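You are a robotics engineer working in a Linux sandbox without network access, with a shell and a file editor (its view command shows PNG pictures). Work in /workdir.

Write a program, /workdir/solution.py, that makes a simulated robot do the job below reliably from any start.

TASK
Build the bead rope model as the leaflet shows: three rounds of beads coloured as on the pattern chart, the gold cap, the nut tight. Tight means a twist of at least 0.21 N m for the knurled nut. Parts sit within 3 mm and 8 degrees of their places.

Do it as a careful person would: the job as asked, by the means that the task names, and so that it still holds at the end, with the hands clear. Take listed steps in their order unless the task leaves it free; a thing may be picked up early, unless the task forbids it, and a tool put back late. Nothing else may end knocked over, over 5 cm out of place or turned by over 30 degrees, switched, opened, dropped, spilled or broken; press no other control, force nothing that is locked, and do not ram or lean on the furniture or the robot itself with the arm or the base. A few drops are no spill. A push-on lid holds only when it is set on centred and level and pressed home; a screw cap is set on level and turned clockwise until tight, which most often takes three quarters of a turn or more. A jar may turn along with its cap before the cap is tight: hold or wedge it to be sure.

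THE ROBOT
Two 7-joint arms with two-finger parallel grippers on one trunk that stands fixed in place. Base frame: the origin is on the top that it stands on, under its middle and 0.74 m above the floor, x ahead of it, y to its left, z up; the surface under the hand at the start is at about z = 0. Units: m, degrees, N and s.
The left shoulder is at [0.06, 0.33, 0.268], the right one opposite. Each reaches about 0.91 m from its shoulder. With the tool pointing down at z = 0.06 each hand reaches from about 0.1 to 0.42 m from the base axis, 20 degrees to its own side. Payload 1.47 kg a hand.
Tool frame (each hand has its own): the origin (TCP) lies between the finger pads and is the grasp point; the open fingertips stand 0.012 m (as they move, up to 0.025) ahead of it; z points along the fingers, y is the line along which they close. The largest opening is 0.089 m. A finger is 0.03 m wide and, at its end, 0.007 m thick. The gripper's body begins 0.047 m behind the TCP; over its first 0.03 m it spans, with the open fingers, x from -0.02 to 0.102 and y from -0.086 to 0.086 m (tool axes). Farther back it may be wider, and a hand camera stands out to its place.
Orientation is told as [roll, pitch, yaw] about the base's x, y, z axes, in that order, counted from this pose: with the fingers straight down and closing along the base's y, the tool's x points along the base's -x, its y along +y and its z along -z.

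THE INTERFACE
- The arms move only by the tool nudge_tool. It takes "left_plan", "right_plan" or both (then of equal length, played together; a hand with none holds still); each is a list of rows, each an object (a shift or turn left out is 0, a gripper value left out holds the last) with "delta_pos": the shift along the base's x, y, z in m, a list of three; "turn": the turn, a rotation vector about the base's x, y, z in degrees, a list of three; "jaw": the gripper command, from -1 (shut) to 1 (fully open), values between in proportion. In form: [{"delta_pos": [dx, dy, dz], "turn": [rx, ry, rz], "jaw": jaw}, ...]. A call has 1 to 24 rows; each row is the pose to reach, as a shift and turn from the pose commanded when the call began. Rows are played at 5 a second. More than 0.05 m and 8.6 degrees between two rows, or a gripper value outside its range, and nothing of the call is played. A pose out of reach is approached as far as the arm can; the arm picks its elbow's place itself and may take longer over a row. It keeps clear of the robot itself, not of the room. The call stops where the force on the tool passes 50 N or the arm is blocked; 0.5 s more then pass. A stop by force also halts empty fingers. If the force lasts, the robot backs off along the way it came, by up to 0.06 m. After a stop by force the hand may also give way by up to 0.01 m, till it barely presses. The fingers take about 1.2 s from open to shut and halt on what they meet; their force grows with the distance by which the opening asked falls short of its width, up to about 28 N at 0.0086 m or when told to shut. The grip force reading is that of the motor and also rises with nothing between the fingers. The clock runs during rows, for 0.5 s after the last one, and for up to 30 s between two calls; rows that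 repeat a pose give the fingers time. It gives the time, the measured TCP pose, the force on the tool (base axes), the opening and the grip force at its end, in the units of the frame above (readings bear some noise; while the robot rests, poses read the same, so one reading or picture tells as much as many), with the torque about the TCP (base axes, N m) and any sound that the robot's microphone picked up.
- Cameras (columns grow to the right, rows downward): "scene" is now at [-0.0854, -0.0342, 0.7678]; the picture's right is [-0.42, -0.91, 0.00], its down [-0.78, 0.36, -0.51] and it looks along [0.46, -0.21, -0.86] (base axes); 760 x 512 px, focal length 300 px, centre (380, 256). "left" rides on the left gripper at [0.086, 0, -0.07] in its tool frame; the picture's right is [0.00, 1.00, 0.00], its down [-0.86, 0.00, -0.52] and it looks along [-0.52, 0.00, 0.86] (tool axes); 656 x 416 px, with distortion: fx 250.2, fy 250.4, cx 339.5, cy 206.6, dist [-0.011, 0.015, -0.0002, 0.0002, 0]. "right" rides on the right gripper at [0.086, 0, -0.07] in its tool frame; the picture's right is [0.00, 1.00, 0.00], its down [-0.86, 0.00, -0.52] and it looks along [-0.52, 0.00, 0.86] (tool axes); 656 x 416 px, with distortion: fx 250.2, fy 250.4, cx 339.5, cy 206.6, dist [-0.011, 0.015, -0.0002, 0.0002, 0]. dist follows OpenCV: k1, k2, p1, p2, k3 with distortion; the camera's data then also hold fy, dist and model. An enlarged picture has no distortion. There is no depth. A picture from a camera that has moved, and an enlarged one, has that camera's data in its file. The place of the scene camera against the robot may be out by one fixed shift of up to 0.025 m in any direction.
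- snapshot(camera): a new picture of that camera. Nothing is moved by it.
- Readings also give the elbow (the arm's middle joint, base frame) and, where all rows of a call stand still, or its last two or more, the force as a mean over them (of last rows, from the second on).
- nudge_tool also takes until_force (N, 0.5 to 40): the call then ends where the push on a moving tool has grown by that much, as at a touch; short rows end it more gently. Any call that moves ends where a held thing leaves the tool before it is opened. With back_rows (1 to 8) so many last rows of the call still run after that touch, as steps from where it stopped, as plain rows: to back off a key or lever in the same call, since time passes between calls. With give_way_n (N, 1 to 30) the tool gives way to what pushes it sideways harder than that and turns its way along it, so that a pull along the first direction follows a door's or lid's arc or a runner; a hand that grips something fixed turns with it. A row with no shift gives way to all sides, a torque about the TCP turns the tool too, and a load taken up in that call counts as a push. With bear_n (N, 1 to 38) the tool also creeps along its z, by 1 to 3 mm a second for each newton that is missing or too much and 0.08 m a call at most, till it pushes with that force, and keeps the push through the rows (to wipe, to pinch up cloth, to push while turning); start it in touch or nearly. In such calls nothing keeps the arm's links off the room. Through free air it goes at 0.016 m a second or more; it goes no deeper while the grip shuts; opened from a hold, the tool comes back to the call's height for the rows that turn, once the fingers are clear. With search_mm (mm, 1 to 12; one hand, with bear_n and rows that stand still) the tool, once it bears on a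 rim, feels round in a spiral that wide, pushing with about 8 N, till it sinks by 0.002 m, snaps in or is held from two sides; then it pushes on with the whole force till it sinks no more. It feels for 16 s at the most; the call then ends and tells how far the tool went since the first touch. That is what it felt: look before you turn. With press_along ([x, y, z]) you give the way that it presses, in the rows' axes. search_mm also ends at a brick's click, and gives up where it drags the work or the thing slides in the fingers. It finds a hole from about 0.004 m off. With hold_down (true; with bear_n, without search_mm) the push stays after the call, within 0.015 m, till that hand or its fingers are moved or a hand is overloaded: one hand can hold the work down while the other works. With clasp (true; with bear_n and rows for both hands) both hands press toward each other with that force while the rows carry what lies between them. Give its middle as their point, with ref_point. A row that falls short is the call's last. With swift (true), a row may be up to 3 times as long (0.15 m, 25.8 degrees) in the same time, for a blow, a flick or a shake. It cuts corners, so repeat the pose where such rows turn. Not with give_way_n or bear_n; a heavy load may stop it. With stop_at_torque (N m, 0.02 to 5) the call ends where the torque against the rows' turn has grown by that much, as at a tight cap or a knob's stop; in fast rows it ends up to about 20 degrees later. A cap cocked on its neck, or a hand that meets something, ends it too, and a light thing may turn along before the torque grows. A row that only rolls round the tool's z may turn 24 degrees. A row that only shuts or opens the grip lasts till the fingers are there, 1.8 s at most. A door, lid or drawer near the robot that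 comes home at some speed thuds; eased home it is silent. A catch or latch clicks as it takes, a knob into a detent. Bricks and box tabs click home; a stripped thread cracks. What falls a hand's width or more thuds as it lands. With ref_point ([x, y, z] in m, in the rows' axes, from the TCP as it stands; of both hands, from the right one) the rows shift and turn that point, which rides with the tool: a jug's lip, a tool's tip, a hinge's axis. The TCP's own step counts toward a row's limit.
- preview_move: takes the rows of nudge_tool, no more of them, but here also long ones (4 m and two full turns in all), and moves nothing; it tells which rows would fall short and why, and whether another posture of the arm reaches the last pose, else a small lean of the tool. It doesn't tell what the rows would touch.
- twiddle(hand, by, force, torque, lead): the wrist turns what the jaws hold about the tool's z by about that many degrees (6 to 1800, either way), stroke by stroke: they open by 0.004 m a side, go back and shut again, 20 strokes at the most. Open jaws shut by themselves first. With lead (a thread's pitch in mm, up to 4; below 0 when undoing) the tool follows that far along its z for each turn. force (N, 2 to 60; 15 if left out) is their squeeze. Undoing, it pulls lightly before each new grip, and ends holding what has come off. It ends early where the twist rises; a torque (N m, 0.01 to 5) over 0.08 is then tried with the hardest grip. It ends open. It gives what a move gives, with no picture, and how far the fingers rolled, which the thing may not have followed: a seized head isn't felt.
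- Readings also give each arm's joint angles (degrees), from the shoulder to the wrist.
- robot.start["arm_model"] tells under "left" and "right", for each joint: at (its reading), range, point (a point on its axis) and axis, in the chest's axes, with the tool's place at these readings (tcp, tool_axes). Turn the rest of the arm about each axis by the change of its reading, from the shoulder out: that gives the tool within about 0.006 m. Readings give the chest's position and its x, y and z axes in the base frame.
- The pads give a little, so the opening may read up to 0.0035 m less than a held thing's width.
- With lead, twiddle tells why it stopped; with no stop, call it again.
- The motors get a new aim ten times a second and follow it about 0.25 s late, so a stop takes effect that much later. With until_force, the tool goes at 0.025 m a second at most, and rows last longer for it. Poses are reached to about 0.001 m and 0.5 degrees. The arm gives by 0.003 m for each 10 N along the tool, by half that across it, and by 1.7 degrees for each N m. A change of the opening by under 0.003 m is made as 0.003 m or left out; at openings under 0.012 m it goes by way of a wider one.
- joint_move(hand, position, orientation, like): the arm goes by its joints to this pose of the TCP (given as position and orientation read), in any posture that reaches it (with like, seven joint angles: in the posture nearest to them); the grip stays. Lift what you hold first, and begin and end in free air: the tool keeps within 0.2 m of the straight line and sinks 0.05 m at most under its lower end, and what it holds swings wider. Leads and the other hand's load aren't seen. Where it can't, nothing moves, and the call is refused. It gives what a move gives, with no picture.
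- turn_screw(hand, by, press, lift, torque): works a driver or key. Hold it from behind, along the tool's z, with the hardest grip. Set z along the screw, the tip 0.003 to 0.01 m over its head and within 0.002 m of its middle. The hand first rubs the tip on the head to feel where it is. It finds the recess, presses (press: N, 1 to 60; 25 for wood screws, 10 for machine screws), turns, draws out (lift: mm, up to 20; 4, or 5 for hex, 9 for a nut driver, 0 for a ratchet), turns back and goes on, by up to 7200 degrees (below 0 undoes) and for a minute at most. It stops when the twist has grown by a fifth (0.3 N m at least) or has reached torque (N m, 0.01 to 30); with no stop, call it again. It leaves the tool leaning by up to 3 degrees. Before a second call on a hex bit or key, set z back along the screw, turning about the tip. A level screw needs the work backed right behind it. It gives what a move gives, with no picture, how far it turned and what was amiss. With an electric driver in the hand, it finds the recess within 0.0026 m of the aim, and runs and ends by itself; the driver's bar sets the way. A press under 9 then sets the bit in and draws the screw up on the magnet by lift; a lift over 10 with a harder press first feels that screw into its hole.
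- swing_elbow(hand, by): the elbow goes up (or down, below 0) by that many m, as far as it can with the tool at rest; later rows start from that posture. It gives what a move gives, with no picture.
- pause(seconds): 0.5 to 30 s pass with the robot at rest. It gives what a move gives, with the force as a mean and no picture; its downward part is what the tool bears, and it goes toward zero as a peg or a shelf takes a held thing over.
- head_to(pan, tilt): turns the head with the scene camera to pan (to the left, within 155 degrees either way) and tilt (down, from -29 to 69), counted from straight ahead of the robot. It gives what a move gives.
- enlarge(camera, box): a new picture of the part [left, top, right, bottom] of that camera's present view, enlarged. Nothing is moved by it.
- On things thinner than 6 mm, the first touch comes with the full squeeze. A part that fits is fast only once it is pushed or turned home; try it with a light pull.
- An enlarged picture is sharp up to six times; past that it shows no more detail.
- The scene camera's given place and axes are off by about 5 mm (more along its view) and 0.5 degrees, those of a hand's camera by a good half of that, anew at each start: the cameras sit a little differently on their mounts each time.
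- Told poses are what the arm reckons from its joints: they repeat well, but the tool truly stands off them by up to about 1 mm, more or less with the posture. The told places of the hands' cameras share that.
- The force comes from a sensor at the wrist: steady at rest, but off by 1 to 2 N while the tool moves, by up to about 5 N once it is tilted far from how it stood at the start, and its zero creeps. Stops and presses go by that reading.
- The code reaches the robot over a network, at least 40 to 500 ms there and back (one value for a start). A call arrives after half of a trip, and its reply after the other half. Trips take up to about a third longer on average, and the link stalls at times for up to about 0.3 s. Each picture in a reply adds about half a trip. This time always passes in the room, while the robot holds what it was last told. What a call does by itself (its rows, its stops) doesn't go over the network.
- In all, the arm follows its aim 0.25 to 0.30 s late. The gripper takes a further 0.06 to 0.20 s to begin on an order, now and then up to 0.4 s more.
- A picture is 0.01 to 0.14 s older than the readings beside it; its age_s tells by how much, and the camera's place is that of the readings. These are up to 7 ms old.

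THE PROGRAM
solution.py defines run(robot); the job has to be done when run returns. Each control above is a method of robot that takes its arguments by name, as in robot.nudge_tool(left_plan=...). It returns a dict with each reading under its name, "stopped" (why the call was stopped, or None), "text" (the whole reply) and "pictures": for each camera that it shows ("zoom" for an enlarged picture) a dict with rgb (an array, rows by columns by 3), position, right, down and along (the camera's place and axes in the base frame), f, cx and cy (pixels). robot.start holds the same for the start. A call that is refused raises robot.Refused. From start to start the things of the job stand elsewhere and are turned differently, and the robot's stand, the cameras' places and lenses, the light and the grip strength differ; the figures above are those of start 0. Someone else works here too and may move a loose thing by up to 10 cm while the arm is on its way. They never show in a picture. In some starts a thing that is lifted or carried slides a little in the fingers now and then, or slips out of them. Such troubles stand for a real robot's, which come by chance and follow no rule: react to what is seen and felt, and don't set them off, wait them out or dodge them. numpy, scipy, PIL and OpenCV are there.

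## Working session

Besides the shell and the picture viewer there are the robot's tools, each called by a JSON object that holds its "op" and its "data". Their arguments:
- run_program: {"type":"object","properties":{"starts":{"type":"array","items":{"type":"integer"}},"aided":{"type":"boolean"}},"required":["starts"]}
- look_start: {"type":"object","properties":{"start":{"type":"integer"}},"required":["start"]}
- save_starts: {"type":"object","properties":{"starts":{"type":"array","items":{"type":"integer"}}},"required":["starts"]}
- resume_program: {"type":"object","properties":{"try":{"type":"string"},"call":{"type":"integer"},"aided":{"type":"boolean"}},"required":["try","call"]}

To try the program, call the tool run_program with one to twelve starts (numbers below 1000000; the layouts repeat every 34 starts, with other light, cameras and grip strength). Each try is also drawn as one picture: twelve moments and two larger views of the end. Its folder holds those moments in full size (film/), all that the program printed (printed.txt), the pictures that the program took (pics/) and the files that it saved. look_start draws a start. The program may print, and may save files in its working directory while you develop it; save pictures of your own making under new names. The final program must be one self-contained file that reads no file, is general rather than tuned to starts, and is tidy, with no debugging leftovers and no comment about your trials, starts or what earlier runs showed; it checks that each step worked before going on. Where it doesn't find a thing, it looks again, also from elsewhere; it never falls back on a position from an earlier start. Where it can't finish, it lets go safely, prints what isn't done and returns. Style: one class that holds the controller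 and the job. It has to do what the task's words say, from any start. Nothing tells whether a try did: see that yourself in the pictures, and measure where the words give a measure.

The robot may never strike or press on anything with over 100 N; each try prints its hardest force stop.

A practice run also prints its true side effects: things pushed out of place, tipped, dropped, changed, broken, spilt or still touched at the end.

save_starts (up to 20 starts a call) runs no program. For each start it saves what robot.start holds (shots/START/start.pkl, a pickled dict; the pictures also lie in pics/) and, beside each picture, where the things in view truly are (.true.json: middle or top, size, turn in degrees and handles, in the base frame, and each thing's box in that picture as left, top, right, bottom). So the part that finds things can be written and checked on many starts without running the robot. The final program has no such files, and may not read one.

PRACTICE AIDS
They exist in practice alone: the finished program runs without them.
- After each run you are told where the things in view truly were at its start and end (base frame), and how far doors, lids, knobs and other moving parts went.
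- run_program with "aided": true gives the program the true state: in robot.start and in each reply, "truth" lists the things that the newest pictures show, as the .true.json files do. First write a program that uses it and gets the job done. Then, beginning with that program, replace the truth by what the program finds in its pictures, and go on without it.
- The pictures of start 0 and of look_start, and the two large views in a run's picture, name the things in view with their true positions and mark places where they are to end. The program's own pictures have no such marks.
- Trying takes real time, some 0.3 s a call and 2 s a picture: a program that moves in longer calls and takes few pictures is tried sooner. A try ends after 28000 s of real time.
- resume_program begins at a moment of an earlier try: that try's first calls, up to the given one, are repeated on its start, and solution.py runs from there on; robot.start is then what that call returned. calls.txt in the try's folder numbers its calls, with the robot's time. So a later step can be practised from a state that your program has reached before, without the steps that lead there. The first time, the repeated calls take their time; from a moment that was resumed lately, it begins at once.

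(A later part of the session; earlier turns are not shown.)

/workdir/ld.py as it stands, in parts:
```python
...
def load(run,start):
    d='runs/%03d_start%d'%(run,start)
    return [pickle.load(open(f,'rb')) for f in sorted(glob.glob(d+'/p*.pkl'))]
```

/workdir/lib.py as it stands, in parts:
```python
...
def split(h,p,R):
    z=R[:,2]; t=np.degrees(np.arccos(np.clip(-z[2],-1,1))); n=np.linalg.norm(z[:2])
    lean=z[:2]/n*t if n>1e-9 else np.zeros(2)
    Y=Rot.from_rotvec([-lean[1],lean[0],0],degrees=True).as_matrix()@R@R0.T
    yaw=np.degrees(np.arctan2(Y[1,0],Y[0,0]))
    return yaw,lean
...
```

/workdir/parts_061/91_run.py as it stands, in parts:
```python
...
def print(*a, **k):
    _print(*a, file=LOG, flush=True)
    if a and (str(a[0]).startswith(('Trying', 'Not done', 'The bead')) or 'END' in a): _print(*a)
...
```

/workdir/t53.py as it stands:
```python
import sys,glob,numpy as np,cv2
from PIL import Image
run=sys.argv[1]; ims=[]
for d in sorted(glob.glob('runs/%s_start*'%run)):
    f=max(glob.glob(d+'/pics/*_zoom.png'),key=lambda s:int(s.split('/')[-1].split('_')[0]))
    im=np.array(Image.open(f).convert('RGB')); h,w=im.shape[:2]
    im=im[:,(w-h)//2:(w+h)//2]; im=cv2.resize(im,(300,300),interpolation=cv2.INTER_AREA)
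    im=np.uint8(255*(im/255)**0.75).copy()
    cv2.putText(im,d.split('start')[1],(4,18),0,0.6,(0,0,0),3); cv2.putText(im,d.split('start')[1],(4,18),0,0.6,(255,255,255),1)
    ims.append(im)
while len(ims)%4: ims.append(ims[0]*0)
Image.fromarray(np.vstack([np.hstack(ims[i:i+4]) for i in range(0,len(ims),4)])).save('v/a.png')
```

{"op": "run_program", "data": {"starts": [40030,40031,40032,40033,40034,40035,40036,40037,40038,40039,40040]}}

```text
start 40030: the program ran to its end; ended at 1950 s after 1564 calls; force stops 0; side effects: none; picture: runs/063_start40030/film.png
truly, at the start (base frame, m): pin stand middle [0.474, -0.219, 0.068], turned -45.0 degrees; pink model bead middle [0.414, -0.527, 0.011], turned 165.0 degrees; yellow model bead middle [0.612, -0.48, 0.011], turned 30.0 degrees; teal model bead middle [0.58, -0.388, 0.011], turned 144.0 degrees; pink model bead middle [0.255, -0.07, 0.011], turned -6.0 degrees; yellow model bead middle [0.319, -0.211, 0.011], turned -150.0 degrees; teal model bead middle [0.494, -0.391, 0.011], turned -53.0 degrees; teal model bead middle [0.687, -0.559, 0.011], turned -119.0 degrees; pink model bead middle [0.393, -0.374, 0.011], turned -15.0 degrees; yellow model bead middle [0.216, -0.273, 0.011], turned -30.0 degrees; teal model bead middle [0.167, -0.132, 0.011], turned 157.0 degrees; pink model bead middle [0.433, -0.104, 0.011], turned -156.0 degrees; yellow model bead middle [0.563, -0.292, 0.011], turned -179.0 degrees; yellow model bead middle [0.516, -0.498, 0.011], turned 46.0 degrees; teal model bead middle [0.684, -0.275, 0.011], turned -40.0 degrees; pink model bead middle [0.345, -0.32, 0.011], turned -131.0 degrees
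truly, at the end (base frame, m): pin stand middle [0.474, -0.219, 0.068], turned -45.0 degrees; pink model bead middle [0.482, -0.187, 0.081], turned -136.0 degrees; yellow model bead middle [0.465, -0.25, 0.059], turned 84.0 degrees; teal model bead middle [0.465, -0.25, 0.037], turned -172.0 degrees; pink model bead middle [0.506, -0.211, 0.059], turned -36.0 degrees; yellow model bead middle [0.442, -0.228, 0.037], turned -169.0 degrees; teal model bead middle [0.482, -0.188, 0.037], turned -24.0 degrees; teal model bead middle [0.506, -0.211, 0.081], turned -145.0 degrees; pink model bead middle [0.054, -0.353, 0.014], turned -146.0 degrees; yellow model bead middle [0.45, -0.195, 0.081], turned -29.0 degrees; teal model bead middle [0.442, -0.228, 0.081], turned 102.0 degrees; pink model bead middle [0.497, -0.242, 0.037], turned -163.0 degrees; yellow model bead middle [0.505, -0.212, 0.037], turned -144.0 degrees; yellow model bead middle [0.483, -0.187, 0.059], turned 105.0 degrees; teal model bead middle [0.45, -0.196, 0.059], turned -5.0 degrees; pink model bead middle [0.45, -0.195, 0.037], turned -113.0 degrees
Trying again: a part slipped out of the fingers
Trying again: no pink part was found within reach
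Trying again: no pink part was found within reach
Trying again: no pink part was found within reach
Trying again: no pink part was found within reach
Trying again: no pink part was found within reach
Not done: round 3 of the beads, the gold cap, the nut on the rod, the nut tight

start 40031: the program ran to its end; ended at 1284 s after 864 calls; force stops 0; side effects: none; picture: runs/063_start40031/film.png
truly, at the start (base frame, m): pin stand middle [0.358, -0.162, 0.068], turned 35.0 degrees; pink model bead middle [0.406, -0.327, 0.011], turned 111.0 degrees; yellow model bead middle [0.208, -0.268, 0.011], turned 36.0 degrees; teal model bead middle [0.508, -0.334, 0.011], turned 19.0 degrees; pink model bead middle [0.152, 0.009, 0.011], turned -56.0 degrees; yellow model bead middle [0.099, -0.156, 0.011], turned -45.0 degrees; teal model bead middle [0.618, -0.408, 0.011], turned -112.0 degrees; teal model bead middle [0.5, -0.405, 0.011], turned -53.0 degrees; pink model bead middle [0.561, -0.179, 0.011], turned -26.0 degrees; yellow model bead middle [0.384, -0.012, 0.011], turned 7.0 degrees; teal model bead middle [0.179, -0.166, 0.011], turned 124.0 degrees; pink model bead middle [0.422, -0.446, 0.011], turned -3.0 degrees; yellow model bead middle [0.487, -0.206, 0.011], turned 37.0 degrees; yellow model bead middle [0.561, -0.5, 0.011], turned -154.0 degrees; teal model bead middle [0.252, 0.132, 0.011], turned -126.0 degrees; pink model bead middle [0.123, -0.099, 0.011], turned -102.0 degrees
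truly, at the end (base frame, m): pin stand middle [0.358, -0.161, 0.068], turned 35.0 degrees; pink model bead middle [0.387, -0.176, 0.037], turned 133.0 degrees; yellow model bead middle [0.327, -0.148, 0.081], turned 51.0 degrees; teal model bead middle [0.355, -0.128, 0.037], turned 80.0 degrees; pink model bead middle [0.354, -0.129, 0.081], turned -101.0 degrees; yellow model bead middle [0.388, -0.176, 0.081], turned -137.0 degrees; teal model bead middle [0.327, -0.148, 0.059], turned -51.0 degrees; teal model bead middle [0.36, -0.194, 0.037], turned 1.0 degrees; pink model bead middle [0.328, -0.149, 0.037], turned -2.0 degrees; yellow model bead middle [0.384, -0.142, 0.037], turned 40.0 degrees; teal model bead middle [0.384, -0.142, 0.081], turned 108.0 degrees; yellow model bead middle [0.331, -0.181, 0.037], turned 51.0 degrees; teal model bead middle [0.388, -0.176, 0.059], turned -137.0 degrees; pink model bead middle [0.384, -0.142, 0.059], turned 175.0 degrees; yellow model bead middle [0.354, -0.129, 0.059], turned 17.0 degrees; teal model bead middle [0.331, -0.181, 0.081], turned -82.0 degrees
Trying again: a part slipped out of the fingers
Trying again: a part slipped out of the fingers
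Trying again: a part slipped out of the fingers
The bead rope model is built and its nut is tight: it bore 0.49 N m.

start 40032: the program ran to its end; ended at 1260 s after 816 calls; force stops 0; side effects: none; picture: runs/063_start40032/film.png
truly, at the start (base frame, m): pin stand middle [0.479, -0.205, 0.068], turned -35.0 degrees; pink model bead middle [0.404, -0.335, 0.011], turned 32.0 degrees; yellow model bead middle [0.659, -0.607, 0.011], turned -66.0 degrees; teal model bead middle [0.581, -0.38, 0.011], turned 121.0 degrees; pink model bead middle [0.059, -0.112, 0.011], turned 176.0 degrees; yellow model bead middle [0.44, -0.036, 0.011], turned -58.0 degrees; teal model bead middle [0.724, -0.52, 0.011], turned -25.0 degrees; teal model bead middle [0.625, -0.251, 0.011], turned -3.0 degrees; pink model bead middle [0.332, -0.268, 0.011], turned 168.0 degrees; yellow model bead middle [0.139, -0.064, 0.011], turned 170.0 degrees; teal model bead middle [0.17, 0.003, 0.011], turned -162.0 degrees; pink model bead middle [0.239, -0.094, 0.011], turned 21.0 degrees; yellow model bead middle [0.27, -0.152, 0.011], turned 146.0 degrees; yellow model bead middle [0.54, -0.48, 0.011], turned -30.0 degrees; teal model bead middle [0.259, -0.328, 0.011], turned -37.0 degrees; pink model bead middle [0.467, -0.384, 0.011], turned 65.0 degrees
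truly, at the end (base frame, m): pin stand middle [0.479, -0.205, 0.068], turned -35.0 degrees; pink model bead middle [0.452, -0.187, 0.037], turned 70.0 degrees; yellow model bead middle [0.507, -0.224, 0.081], turned 89.0 degrees; teal model bead middle [0.476, -0.238, 0.037], turned 166.0 degrees; yellow model bead middle [0.509, -0.191, 0.037], turned -41.0 degrees; teal model bead middle [0.452, -0.186, 0.059], turned 32.0 degrees; teal model bead middle [0.482, -0.172, 0.037], turned 19.0 degrees; pink model bead middle [0.45, -0.218, 0.059], turned 175.0 degrees; teal model bead middle [0.506, -0.224, 0.059], turned 168.0 degrees; pink model bead middle [0.482, -0.172, 0.081], turned 7.0 degrees; yellow model bead middle [0.452, -0.187, 0.081], turned -119.0 degrees; yellow model bead middle [0.482, -0.173, 0.059], turned 28.0 degrees; teal model bead middle [0.45, -0.219, 0.081], turned -23.0 degrees; pink model bead middle [0.509, -0.191, 0.059], turned 104.0 degrees; yellow model bead middle [0.45, -0.219, 0.037], turned 19.0 degrees; teal model bead middle [0.509, -0.192, 0.081], turned 5.0 degrees
The bead rope model is built and its nut is tight: it bore 0.56 N m.

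start 40033: the program ran to its end; ended at 1191 s after 762 calls; force stops 0; side effects: none; picture: runs/063_start40033/film.png
truly, at the start (base frame, m): pin stand middle [0.485, -0.145, 0.068], turned -44.0 degrees; pink model bead middle [0.595, -0.501, 0.011], turned 122.0 degrees; yellow model bead middle [0.516, -0.453, 0.011], turned 165.0 degrees; teal model bead middle [0.636, -0.229, 0.011], turned 40.0 degrees; pink model bead middle [0.267, -0.1, 0.011], turned 133.0 degrees; yellow model bead middle [0.291, -0.155, 0.011], turned 63.0 degrees; teal model bead middle [0.516, -0.532, 0.011], turned 113.0 degrees; teal model bead middle [0.357, -0.116, 0.011], turned -65.0 degrees; pink model bead middle [0.464, -0.497, 0.011], turned 22.0 degrees; yellow model bead middle [0.057, -0.118, 0.011], turned 145.0 degrees; teal model bead middle [0.216, -0.007, 0.011], turned 70.0 degrees; pink model bead middle [0.272, 0.061, 0.011], turned -28.0 degrees; yellow model bead middle [0.513, -0.348, 0.011], turned 53.0 degrees; yellow model bead middle [0.327, -0.44, 0.011], turned -165.0 degrees; teal model bead middle [0.44, -0.252, 0.011], turned 20.0 degrees; pink model bead middle [0.357, -0.257, 0.011], turned -38.0 degrees
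truly, at the end (base frame, m): pin stand middle [0.485, -0.145, 0.068], turned -44.0 degrees; pink model bead middle [0.492, -0.113, 0.081], turned 179.0 degrees; yellow model bead middle [0.493, -0.112, 0.059], turned -136.0 degrees; teal model bead middle [0.508, -0.167, 0.059], turned 66.0 degrees; pink model bead middle [0.461, -0.121, 0.037], turned 93.0 degrees; yellow model bead middle [0.516, -0.136, 0.037], turned 74.0 degrees; teal model bead middle [0.516, -0.135, 0.081], turned 129.0 degrees; teal model bead middle [0.493, -0.112, 0.037], turned -70.0 degrees; pink model bead middle [0.516, -0.136, 0.059], turned 84.0 degrees; yellow model bead middle [0.508, -0.167, 0.081], turned 89.0 degrees; teal model bead middle [0.453, -0.154, 0.081], turned 26.0 degrees; pink model bead middle [0.453, -0.154, 0.059], turned -78.0 degrees; yellow model bead middle [0.453, -0.154, 0.037], turned 76.0 degrees; teal model bead middle [0.476, -0.177, 0.037], turned 60.0 degrees; pink model bead middle [0.508, -0.167, 0.037], turned -24.0 degrees; yellow model bead middle [0.46, -0.121, 0.081], turned 139.0 degrees
The bead rope model is built and its nut is tight: it bore 0.50 N m.

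start 40034: the program ran to its end; ended at 1266 s after 785 calls; force stops 0; side effects: none; picture: runs/063_start40034/film.png
truly, at the start (base frame, m): pin stand middle [0.534, -0.209, 0.068], turned 139.0 degrees; pink model bead middle [0.404, -0.358, 0.011], turned 106.0 degrees; yellow model bead middle [0.647, -0.477, 0.011], turned 130.0 degrees; teal model bead middle [0.598, -0.386, 0.011], turned -131.0 degrees; pink model bead middle [0.395, -0.109, 0.011], turned -126.0 degrees; yellow model bead middle [0.531, -0.407, 0.011], turned -123.0 degrees; teal model bead middle [0.778, -0.465, 0.011], turned -135.0 degrees; teal model bead middle [0.449, -0.064, 0.011], turned -151.0 degrees; pink model bead middle [0.577, -0.486, 0.011], turned -129.0 degrees; yellow model bead middle [0.283, -0.102, 0.011], turned -177.0 degrees; teal model bead middle [0.344, -0.226, 0.011], turned -115.0 degrees; pink model bead middle [0.411, -0.273, 0.011], turned 147.0 degrees; yellow model bead middle [0.339, -0.313, 0.011], turned 108.0 degrees; yellow model bead middle [0.657, -0.363, 0.011], turned 22.0 degrees; teal model bead middle [0.375, -0.057, 0.011], turned -115.0 degrees; pink model bead middle [0.272, -0.377, 0.011], turned 89.0 degrees
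truly, at the end (base frame, m): pin stand middle [0.534, -0.209, 0.068], turned 139.0 degrees; pink model bead middle [0.504, -0.219, 0.059], turned 125.0 degrees; yellow model bead middle [0.56, -0.231, 0.081], turned -103.0 degrees; teal model bead middle [0.541, -0.177, 0.037], turned -92.0 degrees; pink model bead middle [0.565, -0.198, 0.059], turned -88.0 degrees; yellow model bead middle [0.565, -0.198, 0.037], turned -104.0 degrees; teal model bead middle [0.566, -0.199, 0.081], turned 50.0 degrees; teal model bead middle [0.528, -0.242, 0.037], turned -169.0 degrees; pink model bead middle [0.54, -0.176, 0.081], turned -84.0 degrees; yellow model bead middle [0.528, -0.241, 0.059], turned 163.0 degrees; teal model bead middle [0.559, -0.23, 0.059], turned -106.0 degrees; pink model bead middle [0.559, -0.23, 0.037], turned 172.0 degrees; yellow model bead middle [0.54, -0.176, 0.059], turned 141.0 degrees; yellow model bead middle [0.504, -0.219, 0.037], turned 43.0 degrees; teal model bead middle [0.51, -0.187, 0.059], turned -123.0 degrees; pink model bead middle [0.528, -0.241, 0.081], turned 100.0 degrees
The bead rope model is built and its nut is tight: it bore 0.45 N m.

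start 40035: the program ran to its end; ended at 1106 s after 763 calls; force stops 0; side effects: none; picture: runs/063_start40035/film.png
truly, at the start (base frame, m): pin stand middle [0.517, -0.187, 0.068], turned 55.0 degrees; pink model bead middle [0.39, -0.258, 0.011], turned 65.0 degrees; yellow model bead middle [0.593, -0.437, 0.011], turned -55.0 degrees; teal model bead middle [0.735, -0.539, 0.011], turned -36.0 degrees; pink model bead middle [0.235, -0.292, 0.011], turned -5.0 degrees; yellow model bead middle [0.434, -0.091, 0.011], turned 164.0 degrees; teal model bead middle [0.638, -0.358, 0.011], turned 81.0 degrees; teal model bead middle [0.517, -0.581, 0.011], turned -133.0 degrees; pink model bead middle [0.402, -0.374, 0.011], turned 91.0 degrees; yellow model bead middle [0.139, -0.004, 0.011], turned 104.0 degrees; pink model bead middle [0.168, -0.184, 0.011], turned 142.0 degrees; yellow model bead middle [0.462, -0.404, 0.011], turned -79.0 degrees; yellow model bead middle [0.629, -0.495, 0.011], turned 121.0 degrees; teal model bead middle [0.205, -0.141, 0.011], turned -69.0 degrees; pink model bead middle [0.311, -0.156, 0.011], turned 2.0 degrees; yellow model bead middle [0.186, -0.051, 0.011], turned -9.0 degrees
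truly, at the end (base frame, m): pin stand middle [0.517, -0.187, 0.068], turned 54.0 degrees; pink model bead middle [0.532, -0.217, 0.037], turned 91.0 degrees; yellow model bead middle [0.537, -0.159, 0.059], turned -11.0 degrees; teal model bead middle [0.485, -0.184, 0.081], turned -164.0 degrees; pink model bead middle [0.536, -0.161, 0.081], turned -154.0 degrees; yellow model bead middle [0.484, -0.184, 0.037], turned 177.0 degrees; teal model bead middle [0.536, -0.159, 0.037], turned 127.0 degrees; teal model bead middle [0.504, -0.158, 0.059], turned -75.0 degrees; pink model bead middle [0.485, -0.184, 0.059], turned 144.0 degrees; yellow model bead middle [0.503, -0.157, 0.081], turned -177.0 degrees; teal model bead middle [0.55, -0.189, 0.081], turned 13.0 degrees; pink model bead middle [0.497, -0.214, 0.081], turned -57.0 degrees; yellow model bead middle [0.55, -0.191, 0.037], turned -43.0 degrees; yellow model bead middle [0.498, -0.213, 0.059], turned 169.0 degrees; pink model bead middle [0.504, -0.157, 0.037], turned 1.0 degrees; yellow model bead middle [0.531, -0.218, 0.081], turned -36.0 degrees
The bead rope model is built and its nut is tight: it bore 0.35 N m.

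start 40036: the program ran to its end; ended at 1324 s after 846 calls; force stops 0; side effects: none; picture: runs/063_start40036/film.png
truly, at the start (base frame, m): pin stand middle [0.416, -0.228, 0.068], turned -138.0 degrees; pink model bead middle [0.658, -0.355, 0.011], turned -130.0 degrees; yellow model bead middle [0.615, -0.502, 0.011], turned 144.0 degrees; teal model bead middle [0.48, -0.406, 0.011], turned -33.0 degrees; pink model bead middle [0.269, -0.264, 0.011], turned -91.0 degrees; yellow model bead middle [0.252, 0.01, 0.011], turned -110.0 degrees; teal model bead middle [0.595, -0.606, 0.011], turned 166.0 degrees; teal model bead middle [0.35, -0.381, 0.011], turned -77.0 degrees; pink model bead middle [0.582, -0.333, 0.011], turned 94.0 degrees; yellow model bead middle [0.179, -0.055, 0.011], turned 42.0 degrees; teal model bead middle [0.533, -0.297, 0.011], turned 150.0 degrees; pink model bead middle [0.246, -0.183, 0.011], turned 72.0 degrees; yellow model bead middle [0.2, -0.306, 0.011], turned 48.0 degrees; yellow model bead middle [0.529, -0.181, 0.011], turned -15.0 degrees; teal model bead middle [0.089, -0.118, 0.011], turned 150.0 degrees; pink model bead middle [0.186, -0.114, 0.011], turned -41.0 degrees
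truly, at the end (base frame, m): pin stand middle [0.416, -0.228, 0.068], turned -138.0 degrees; pink model bead middle [0.423, -0.26, 0.081], turned -90.0 degrees; yellow model bead middle [0.422, -0.26, 0.059], turned -166.0 degrees; teal model bead middle [0.446, -0.238, 0.059], turned 12.0 degrees; pink model bead middle [0.448, -0.238, 0.037], turned -98.0 degrees; yellow model bead middle [0.409, -0.196, 0.059], turned -135.0 degrees; teal model bead middle [0.385, -0.218, 0.059], turned -127.0 degrees; teal model bead middle [0.423, -0.26, 0.037], turned -41.0 degrees; pink model bead middle [0.44, -0.207, 0.059], turned 124.0 degrees; yellow model bead middle [0.44, -0.206, 0.037], turned 22.0 degrees; teal model bead middle [0.409, -0.196, 0.037], turned -179.0 degrees; pink model bead middle [0.383, -0.219, 0.037], turned 58.0 degrees; yellow model bead middle [0.385, -0.218, 0.081], turned 50.0 degrees; yellow model bead middle [0.391, -0.25, 0.037], turned -14.0 degrees; teal model bead middle [0.39, -0.251, 0.081], turned -14.0 degrees; pink model bead middle [0.408, -0.196, 0.081], turned -59.0 degrees
The bead rope model is built and its nut is tight: it bore 0.43 N m.

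start 40037: the program ran to its end; ended at 1131 s after 810 calls; force stops 0; side effects: none; picture: runs/063_start40037/film.png
truly, at the start (base frame, m): pin stand middle [0.404, -0.062, 0.068], turned -50.0 degrees; pink model bead middle [0.455, -0.17, 0.011], turned -97.0 degrees; yellow model bead middle [0.396, -0.546, 0.011], turned -66.0 degrees; teal model bead middle [0.535, -0.554, 0.011], turned 60.0 degrees; pink model bead middle [0.06, -0.23, 0.011], turned -49.0 degrees; yellow model bead middle [0.245, 0.0, 0.011], turned -128.0 degrees; teal model bead middle [0.304, -0.227, 0.011], turned -93.0 degrees; teal model bead middle [0.561, -0.303, 0.011], turned 114.0 degrees; pink model bead middle [0.478, -0.401, 0.011], turned -47.0 degrees; yellow model bead middle [0.255, -0.079, 0.011], turned 94.0 degrees; teal model bead middle [0.427, -0.319, 0.011], turned 163.0 degrees; pink model bead middle [0.138, -0.165, 0.011], turned -123.0 degrees; yellow model bead middle [0.482, -0.237, 0.011], turned -41.0 degrees; yellow model bead middle [0.27, -0.282, 0.011], turned 113.0 degrees; teal model bead middle [0.33, -0.161, 0.011], turned -146.0 degrees; pink model bead middle [0.575, -0.418, 0.011], turned 138.0 degrees
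truly, at the end (base frame, m): pin stand middle [0.404, -0.061, 0.068], turned -50.0 degrees; pink model bead middle [0.436, -0.055, 0.059], turned -61.0 degrees; yellow model bead middle [0.382, -0.037, 0.081], turned 16.0 degrees; teal model bead middle [0.371, -0.068, 0.081], turned 133.0 degrees; pink model bead middle [0.393, -0.092, 0.081], turned 31.0 degrees; yellow model bead middle [0.435, -0.055, 0.037], turned -151.0 degrees; teal model bead middle [0.415, -0.03, 0.037], turned -68.0 degrees; teal model bead middle [0.436, -0.056, 0.081], turned -140.0 degrees; pink model bead middle [0.382, -0.036, 0.037], turned 18.0 degrees; yellow model bead middle [0.372, -0.067, 0.037], turned 69.0 degrees; teal model bead middle [0.382, -0.037, 0.059], turned -155.0 degrees; pink model bead middle [0.415, -0.03, 0.081], turned 60.0 degrees; yellow model bead middle [0.415, -0.03, 0.059], turned -12.0 degrees; teal model bead middle [0.392, -0.092, 0.037], turned -139.0 degrees; pink model bead middle [0.372, -0.068, 0.059], turned -158.0 degrees; yellow model bead middle [0.392, -0.092, 0.059], turned 171.0 degrees
Trying again: a part slipped out of the fingers
The bead rope model is built and its nut is tight: it bore 0.60 N m.

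start 40038: the program ran to its end; ended at 1228 s after 816 calls; force stops 0; side effects: none; picture: runs/063_start40038/film.png
truly, at the start (base frame, m): pin stand middle [0.474, -0.219, 0.068], turned -45.0 degrees; pink model bead middle [0.552, -0.323, 0.011], turned -95.0 degrees; yellow model bead middle [0.62, -0.247, 0.011], turned 77.0 degrees; teal model bead middle [0.358, -0.442, 0.011], turned 97.0 degrees; pink model bead middle [0.176, 0.055, 0.011], turned -103.0 degrees; yellow model bead middle [0.4, -0.008, 0.011], turned 106.0 degrees; teal model bead middle [0.565, -0.146, 0.011], turned 127.0 degrees; teal model bead middle [0.475, -0.069, 0.011], turned -142.0 degrees; pink model bead middle [0.697, -0.534, 0.011], turned -158.0 degrees; yellow model bead middle [0.305, 0.068, 0.011], turned -149.0 degrees; teal model bead middle [0.196, -0.286, 0.011], turned -120.0 degrees; pink model bead middle [0.185, -0.098, 0.011], turned -24.0 degrees; yellow model bead middle [0.314, -0.149, 0.011], turned -39.0 degrees; yellow model bead middle [0.634, -0.582, 0.011], turned -57.0 degrees; teal model bead middle [0.371, -0.361, 0.011], turned -22.0 degrees; pink model bead middle [0.584, -0.451, 0.011], turned -143.0 degrees
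truly, at the end (base frame, m): pin stand middle [0.474, -0.219, 0.068], turned -45.0 degrees; pink model bead middle [0.497, -0.242, 0.037], turned -55.0 degrees; yellow model bead middle [0.443, -0.228, 0.037], turned 84.0 degrees; teal model bead middle [0.497, -0.242, 0.059], turned 156.0 degrees; pink model bead middle [0.466, -0.252, 0.081], turned -170.0 degrees; yellow model bead middle [0.466, -0.251, 0.059], turned 97.0 degrees; teal model bead middle [0.451, -0.195, 0.059], turned 21.0 degrees; teal model bead middle [0.466, -0.25, 0.037], turned -130.0 degrees; pink model bead middle [0.483, -0.188, 0.081], turned -128.0 degrees; yellow model bead middle [0.498, -0.242, 0.081], turned -170.0 degrees; teal model bead middle [0.442, -0.228, 0.081], turned -126.0 degrees; pink model bead middle [0.505, -0.211, 0.059], turned -44.0 degrees; yellow model bead middle [0.483, -0.188, 0.059], turned -36.0 degrees; yellow model bead middle [0.45, -0.196, 0.081], turned -20.0 degrees; teal model bead middle [0.483, -0.188, 0.037], turned 19.0 degrees; pink model bead middle [0.443, -0.228, 0.059], turned -130.0 degrees
Trying again: a part slipped out of the fingers
The bead rope model is built and its nut is tight: it bore 0.42 N m.

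start 40039: the program ran to its end; ended at 1122 s after 804 calls; force stops 0; side effects: none; picture: runs/063_start40039/film.png
truly, at the start (base frame, m): pin stand middle [0.376, -0.174, 0.068], turned -45.0 degrees; pink model bead middle [0.421, -0.328, 0.011], turned -131.0 degrees; yellow model bead middle [0.224, -0.354, 0.011], turned 7.0 degrees; teal model bead middle [0.592, -0.296, 0.011], turned -138.0 degrees; pink model bead middle [0.149, 0.083, 0.011], turned -49.0 degrees; yellow model bead middle [0.036, 0.123, 0.011], turned -11.0 degrees; teal model bead middle [0.621, -0.385, 0.011], turned 88.0 degrees; teal model bead middle [0.442, -0.041, 0.011], turned 74.0 degrees; pink model bead middle [0.292, -0.318, 0.011], turned -161.0 degrees; yellow model bead middle [0.164, -0.255, 0.011], turned -104.0 degrees; teal model bead middle [0.29, 0.104, 0.011], turned -127.0 degrees; pink model bead middle [0.121, -0.126, 0.011], turned -90.0 degrees; yellow model bead middle [0.491, -0.313, 0.011], turned 52.0 degrees; yellow model bead middle [0.528, -0.482, 0.011], turned 84.0 degrees; teal model bead middle [0.589, -0.151, 0.011], turned 111.0 degrees; pink model bead middle [0.508, -0.131, 0.011], turned -100.0 degrees
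truly, at the end (base frame, m): pin stand middle [0.376, -0.174, 0.068], turned -45.0 degrees; pink model bead middle [0.345, -0.183, 0.059], turned -110.0 degrees; yellow model bead middle [0.4, -0.197, 0.081], turned 72.0 degrees; teal model bead middle [0.4, -0.197, 0.059], turned -99.0 degrees; teal model bead middle [0.344, -0.183, 0.081], turned 131.0 degrees; teal model bead middle [0.368, -0.205, 0.037], turned 59.0 degrees; pink model bead middle [0.407, -0.166, 0.059], turned -117.0 degrees; yellow model bead middle [0.352, -0.152, 0.081], turned -109.0 degrees; teal model bead middle [0.352, -0.151, 0.059], turned -146.0 degrees; pink model bead middle [0.384, -0.143, 0.081], turned -108.0 degrees; yellow model bead middle [0.344, -0.183, 0.037], turned 71.0 degrees; yellow model bead middle [0.384, -0.142, 0.059], turned 150.0 degrees; teal model bead middle [0.384, -0.142, 0.037], turned 145.0 degrees; pink model bead middle [0.399, -0.197, 0.037], turned -68.0 degrees; yellow model bead middle [0.408, -0.165, 0.037], turned -98.0 degrees; teal model bead middle [0.408, -0.166, 0.081], turned 172.0 degrees
The bead rope model is built and its nut is tight: it bore 0.55 N m.

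start 40040: the program ran to its end; ended at 1127 s after 787 calls; force stops 0; side effects: none; picture: runs/063_start40040/film.png
truly, at the start (base frame, m): pin stand middle [0.497, -0.242, 0.068], turned -58.0 degrees; pink model bead middle [0.565, -0.624, 0.011], turned -7.0 degrees; yellow model bead middle [0.696, -0.482, 0.011], turned -88.0 degrees; teal model bead middle [0.688, -0.251, 0.011], turned -63.0 degrees; pink model bead middle [0.276, -0.181, 0.011], turned -162.0 degrees; yellow model bead middle [0.172, -0.064, 0.011], turned 26.0 degrees; teal model bead middle [0.469, -0.466, 0.011], turned -142.0 degrees; teal model bead middle [0.623, -0.545, 0.011], turned -98.0 degrees; pink model bead middle [0.403, -0.578, 0.011], turned 108.0 degrees; yellow model bead middle [0.45, -0.11, 0.011], turned 89.0 degrees; teal model bead middle [0.152, -0.211, 0.011], turned 164.0 degrees; pink model bead middle [0.223, -0.243, 0.011], turned 133.0 degrees; yellow model bead middle [0.538, -0.11, 0.011], turned 38.0 degrees; yellow model bead middle [0.734, -0.389, 0.011], turned 120.0 degrees; teal model bead middle [0.344, -0.284, 0.011], turned -44.0 degrees; pink model bead middle [0.635, -0.358, 0.011], turned -176.0 degrees
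truly, at the end (base frame, m): pin stand middle [0.497, -0.242, 0.068], turned -58.0 degrees; pink model bead middle [0.512, -0.213, 0.081], turned 39.0 degrees; yellow model bead middle [0.514, -0.27, 0.081], turned -50.0 degrees; teal model bead middle [0.482, -0.272, 0.037], turned -49.0 degrees; pink model bead middle [0.465, -0.244, 0.059], turned -168.0 degrees; yellow model bead middle [0.479, -0.214, 0.081], turned -38.0 degrees; teal model bead middle [0.515, -0.27, 0.059], turned -106.0 degrees; teal model bead middle [0.464, -0.243, 0.081], turned -63.0 degrees; pink model bead middle [0.529, -0.241, 0.059], turned 149.0 degrees; yellow model bead middle [0.53, -0.241, 0.037], turned 73.0 degrees; teal model bead middle [0.529, -0.242, 0.081], turned 115.0 degrees; pink model bead middle [0.48, -0.271, 0.081], turned -34.0 degrees; yellow model bead middle [0.464, -0.244, 0.037], turned 29.0 degrees; yellow model bead middle [0.481, -0.271, 0.059], turned 161.0 degrees; teal model bead middle [0.513, -0.213, 0.037], turned -34.0 degrees; pink model bead middle [0.479, -0.215, 0.037], turned -154.0 degrees
The bead rope model is built and its nut is tight: it bore 0.44 N m.
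```

View /workdir/runs/063_start40030/film.png

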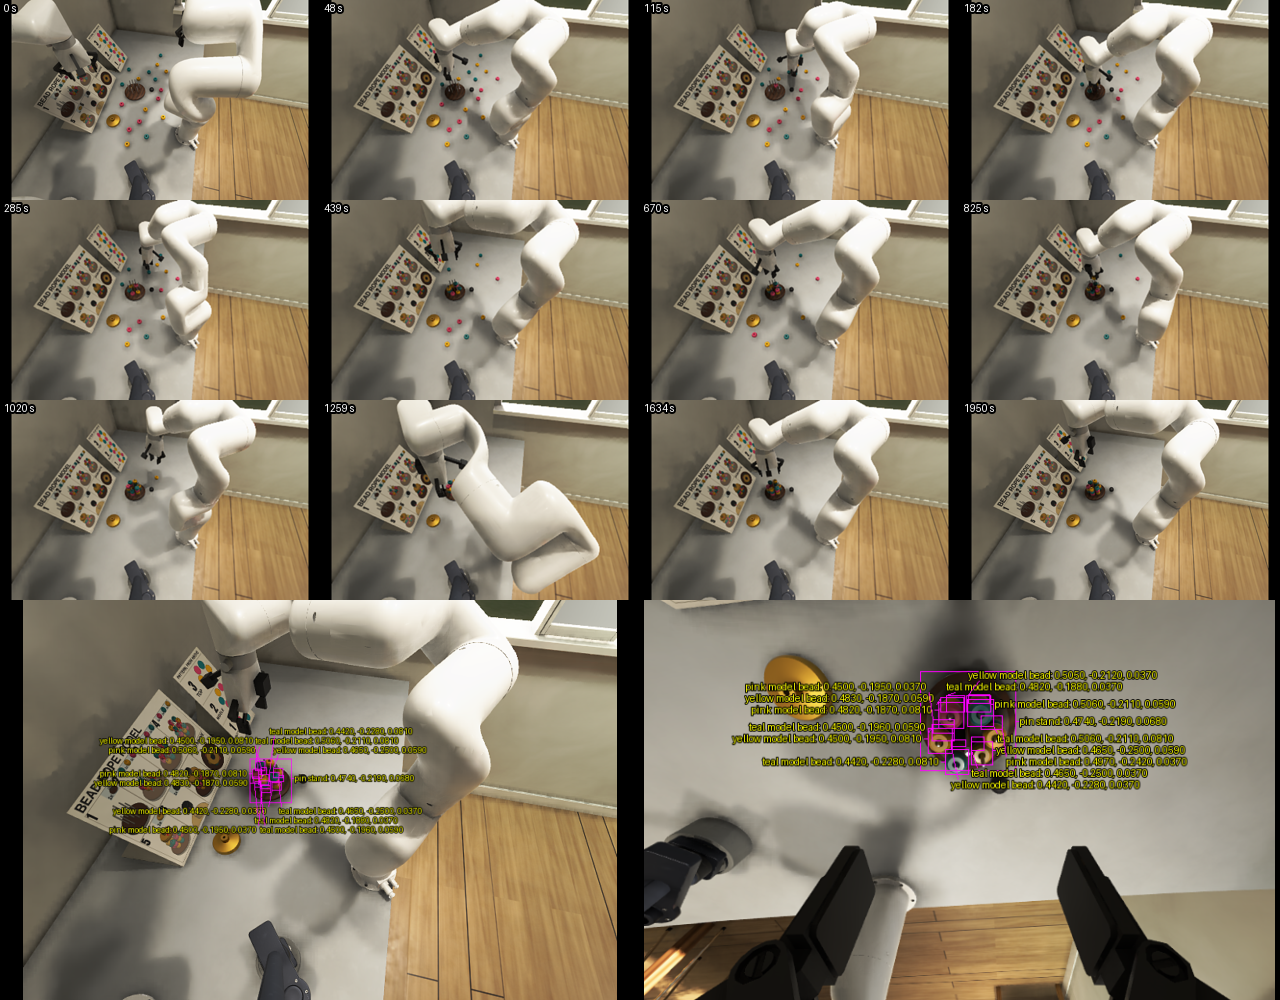

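```bash
cd /workdir; ls runs/063_start40030/film; wc -l runs/063_start40030/calls.txt; ls runs/063_start40030/pics | grep png | wc -l; ls runs/063_start40030/pics | tail -4; cat runs/063_start40030/pics/000_right.json
```

```text
00_0s.png
01_48s.png
02_115s.png
03_182s.png
04_285s.png
05_439s.png
06_670s.png
07_825s.png
08_1020s.png
09_1259s.png
10_1634s.png
11_1950s.png
1564 runs/063_start40030/calls.txt
452
997_right.json
997_right.png
999_zoom.json
999_zoom.png
{"position": [0.2764, -0.5154, 0.4239], "right": [-0.0026, 1.0, -0.0013], "down": [0.8552, 0.0029, 0.5183], "along": [0.5183, 0.0003, -0.8552], "f": 250.2, "cx": 339.5, "cy": 206.6, "fy": 250.4, "dist": [-0.011, 0.015, -0.0002, 0.0002, 0], "model": "radial", "age_s": 0.042}
```

```bash
cd /workdir && python3 - <<'E'
import glob,json,numpy as np
d='runs/063_start40030'
fs=sorted(glob.glob(d+'/pics/*.json'),key=lambda s:int(s.split('/')[-1].split('_')[0]))
calls=[l.split() for l in open(d+'/calls.txt')]
pc=[c for c in calls if c[3] in('snapshot','enlarge')]
fs=[f for f in fs if not f.split('/')[-1].startswith('000')]
print(len(fs),len(pc))
for f,c in zip(fs,pc):
    t=float(c[1])
    if 270<t<460:
        j=json.load(open(f)); print(c[0],t,f.split('/')[-1],np.round(j['position'],3).tolist(),np.round(j['along'],2).tolist())
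E
```

```text
449 449
205 271.1 238_zoom.json [0.385, -0.129, 0.248] [0.37, -0.38, -0.85]
209 281.8 242_right.json [0.502, -0.441, 0.26] [0.43, 0.29, -0.85]
212 283.6 245_right.json [0.504, -0.44, 0.159] [0.43, 0.28, -0.86]
214 285.1 248_zoom.json [0.504, -0.44, 0.159] [0.43, 0.28, -0.86]
223 297.2 257_zoom.json [0.442, -0.34, 0.258] [0.14, 0.5, -0.86]
231 307.0 266_zoom.json [0.441, -0.34, 0.204] [0.14, 0.51, -0.85]
237 315.1 272_zoom.json [0.442, -0.34, 0.249] [0.14, 0.51, -0.85]
240 320.0 276_right.json [0.666, -0.208, 0.259] [-0.48, 0.2, -0.86]
243 321.8 279_right.json [0.664, -0.209, 0.158] [-0.48, 0.2, -0.86]
245 323.3 281_zoom.json [0.665, -0.209, 0.159] [-0.48, 0.2, -0.86]
254 334.6 290_zoom.json [0.562, -0.307, 0.258] [-0.36, 0.36, -0.86]
259 341.0 296_zoom.json [0.561, -0.308, 0.203] [-0.36, 0.37, -0.85]
266 350.1 303_zoom.json [0.562, -0.308, 0.248] [-0.37, 0.37, -0.85]
269 354.8 306_right.json [0.595, -0.454, 0.259] [-0.45, -0.26, -0.86]
272 356.6 310_right.json [0.595, -0.454, 0.159] [-0.45, -0.26, -0.86]
274 358.0 312_zoom.json [0.595, -0.454, 0.16] [-0.45, -0.26, -0.86]
283 370.7 321_zoom.json [0.507, -0.1, 0.257] [-0.13, -0.5, -0.85]
288 377.1 327_zoom.json [0.507, -0.099, 0.203] [-0.14, -0.51, -0.85]
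295 386.2 334_zoom.json [0.508, -0.099, 0.247] [-0.14, -0.52, -0.84]
299 395.8 339_right.json [0.304, -0.394, 0.26] [0.5, 0.12, -0.86]
302 397.6 342_right.json [0.304, -0.393, 0.159] [0.5, 0.12, -0.86]
304 399.1 344_zoom.json [0.304, -0.393, 0.159] [0.5, 0.12, -0.86]
313 410.9 353_right.json [0.358, -0.307, 0.269] [0.45, 0.26, -0.85]
320 418.6 361_right.json [0.349, -0.32, 0.43] [0.43, 0.29, -0.86]
322 421.2 363_right.json [0.427, -0.357, 0.429] [-0.03, 0.51, -0.86]
324 423.8 365_right.json [0.498, -0.308, 0.429] [-0.47, 0.22, -0.86]
326 426.4 367_right.json [0.492, -0.222, 0.43] [-0.43, -0.3, -0.85]
328 429.0 369_right.json [0.413, -0.184, 0.429] [0.04, -0.52, -0.85]
330 431.5 371_right.json [0.344, -0.233, 0.43] [0.46, -0.23, -0.86]
337 439.0 378_right.json [0.392, -0.19, 0.37] [0.49, -0.18, -0.85]
339 441.6 381_right.json [0.459, -0.134, 0.369] [0.09, -0.51, -0.85]
341 444.2 383_right.json [0.539, -0.164, 0.37] [-0.39, -0.33, -0.86]
343 446.7 385_right.json [0.556, -0.249, 0.37] [-0.49, 0.17, -0.85]
345 449.3 387_right.json [0.489, -0.304, 0.37] [-0.09, 0.51, -0.86]
347 451.9 389_right.json [0.408, -0.275, 0.37] [0.39, 0.33, -0.86]
353 458.7 395_right.json [0.249, -0.201, 0.43] [0.19, 0.48, -0.86]
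```

```bash
cd /workdir && sed -n 303,314p runs/063_start40030/calls.txt | tr '\n' ';'; python3 - <<'E'
from PIL import Image
import numpy as np
d='runs/063_start40030/pics/'
ims=[np.array(Image.open(d+n+'_right.png').convert('RGB')) for n in ('342','353','361','378')]
Image.fromarray(np.vstack([np.hstack(ims[:2]),np.hstack(ims[2:])])).save('v/b.png')
E
```

```text
303 398.9 s pause;304 399.1 s enlarge;305 400.2 s nudge_tool;306 402.5 s nudge_tool;307 404.2 s nudge_tool;308 405.4 s nudge_tool;309 406.8 s nudge_tool;310 408.3 s nudge_tool;311 409.9 s nudge_tool;312 410.8 s nudge_tool;313 410.9 s snapshot;314 412.0 s nudge_tool;
```

View /workdir/v/b.png

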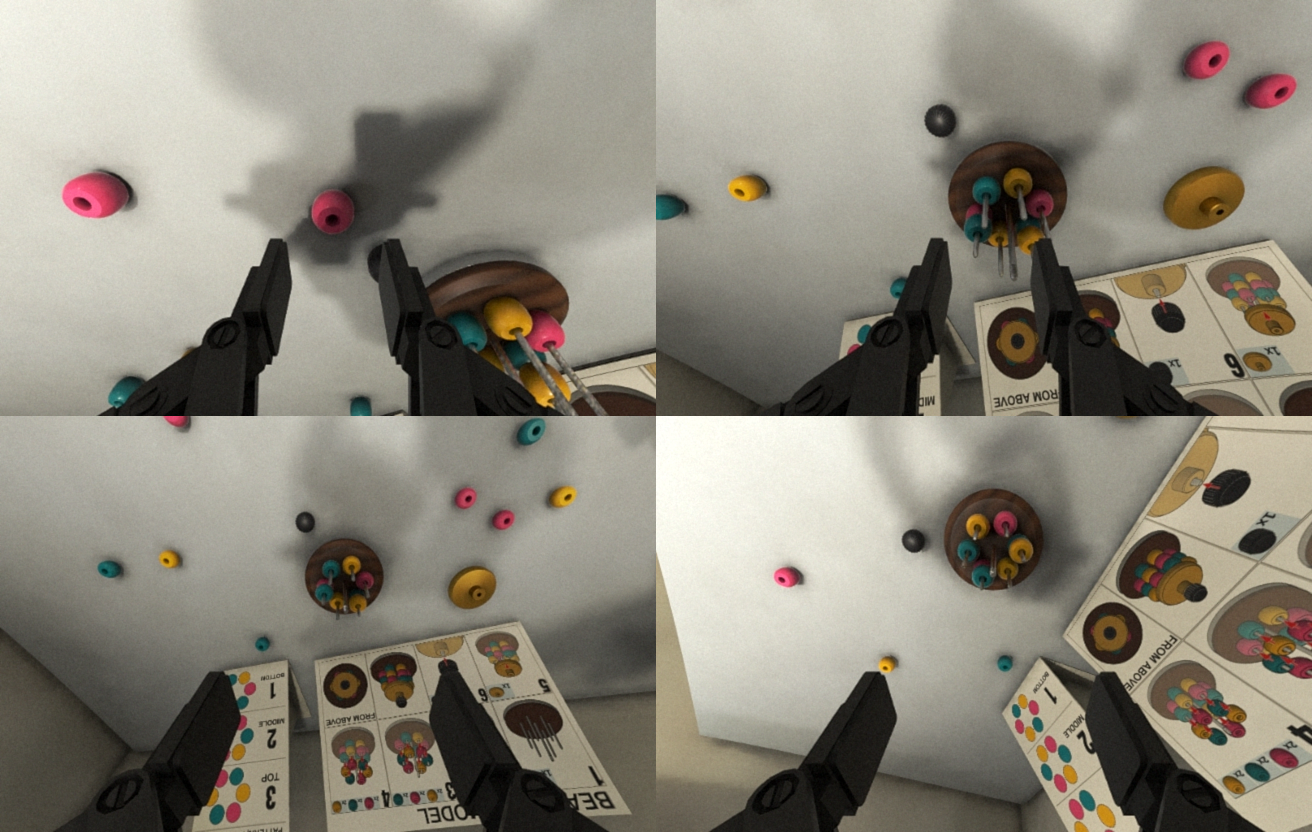

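```bash
cd /workdir && rm -f v/a.png; python3 t53.py 063; md5sum solution.py
```

```text
8882594a7a827ff31fc22fde83c81560  solution.py
```

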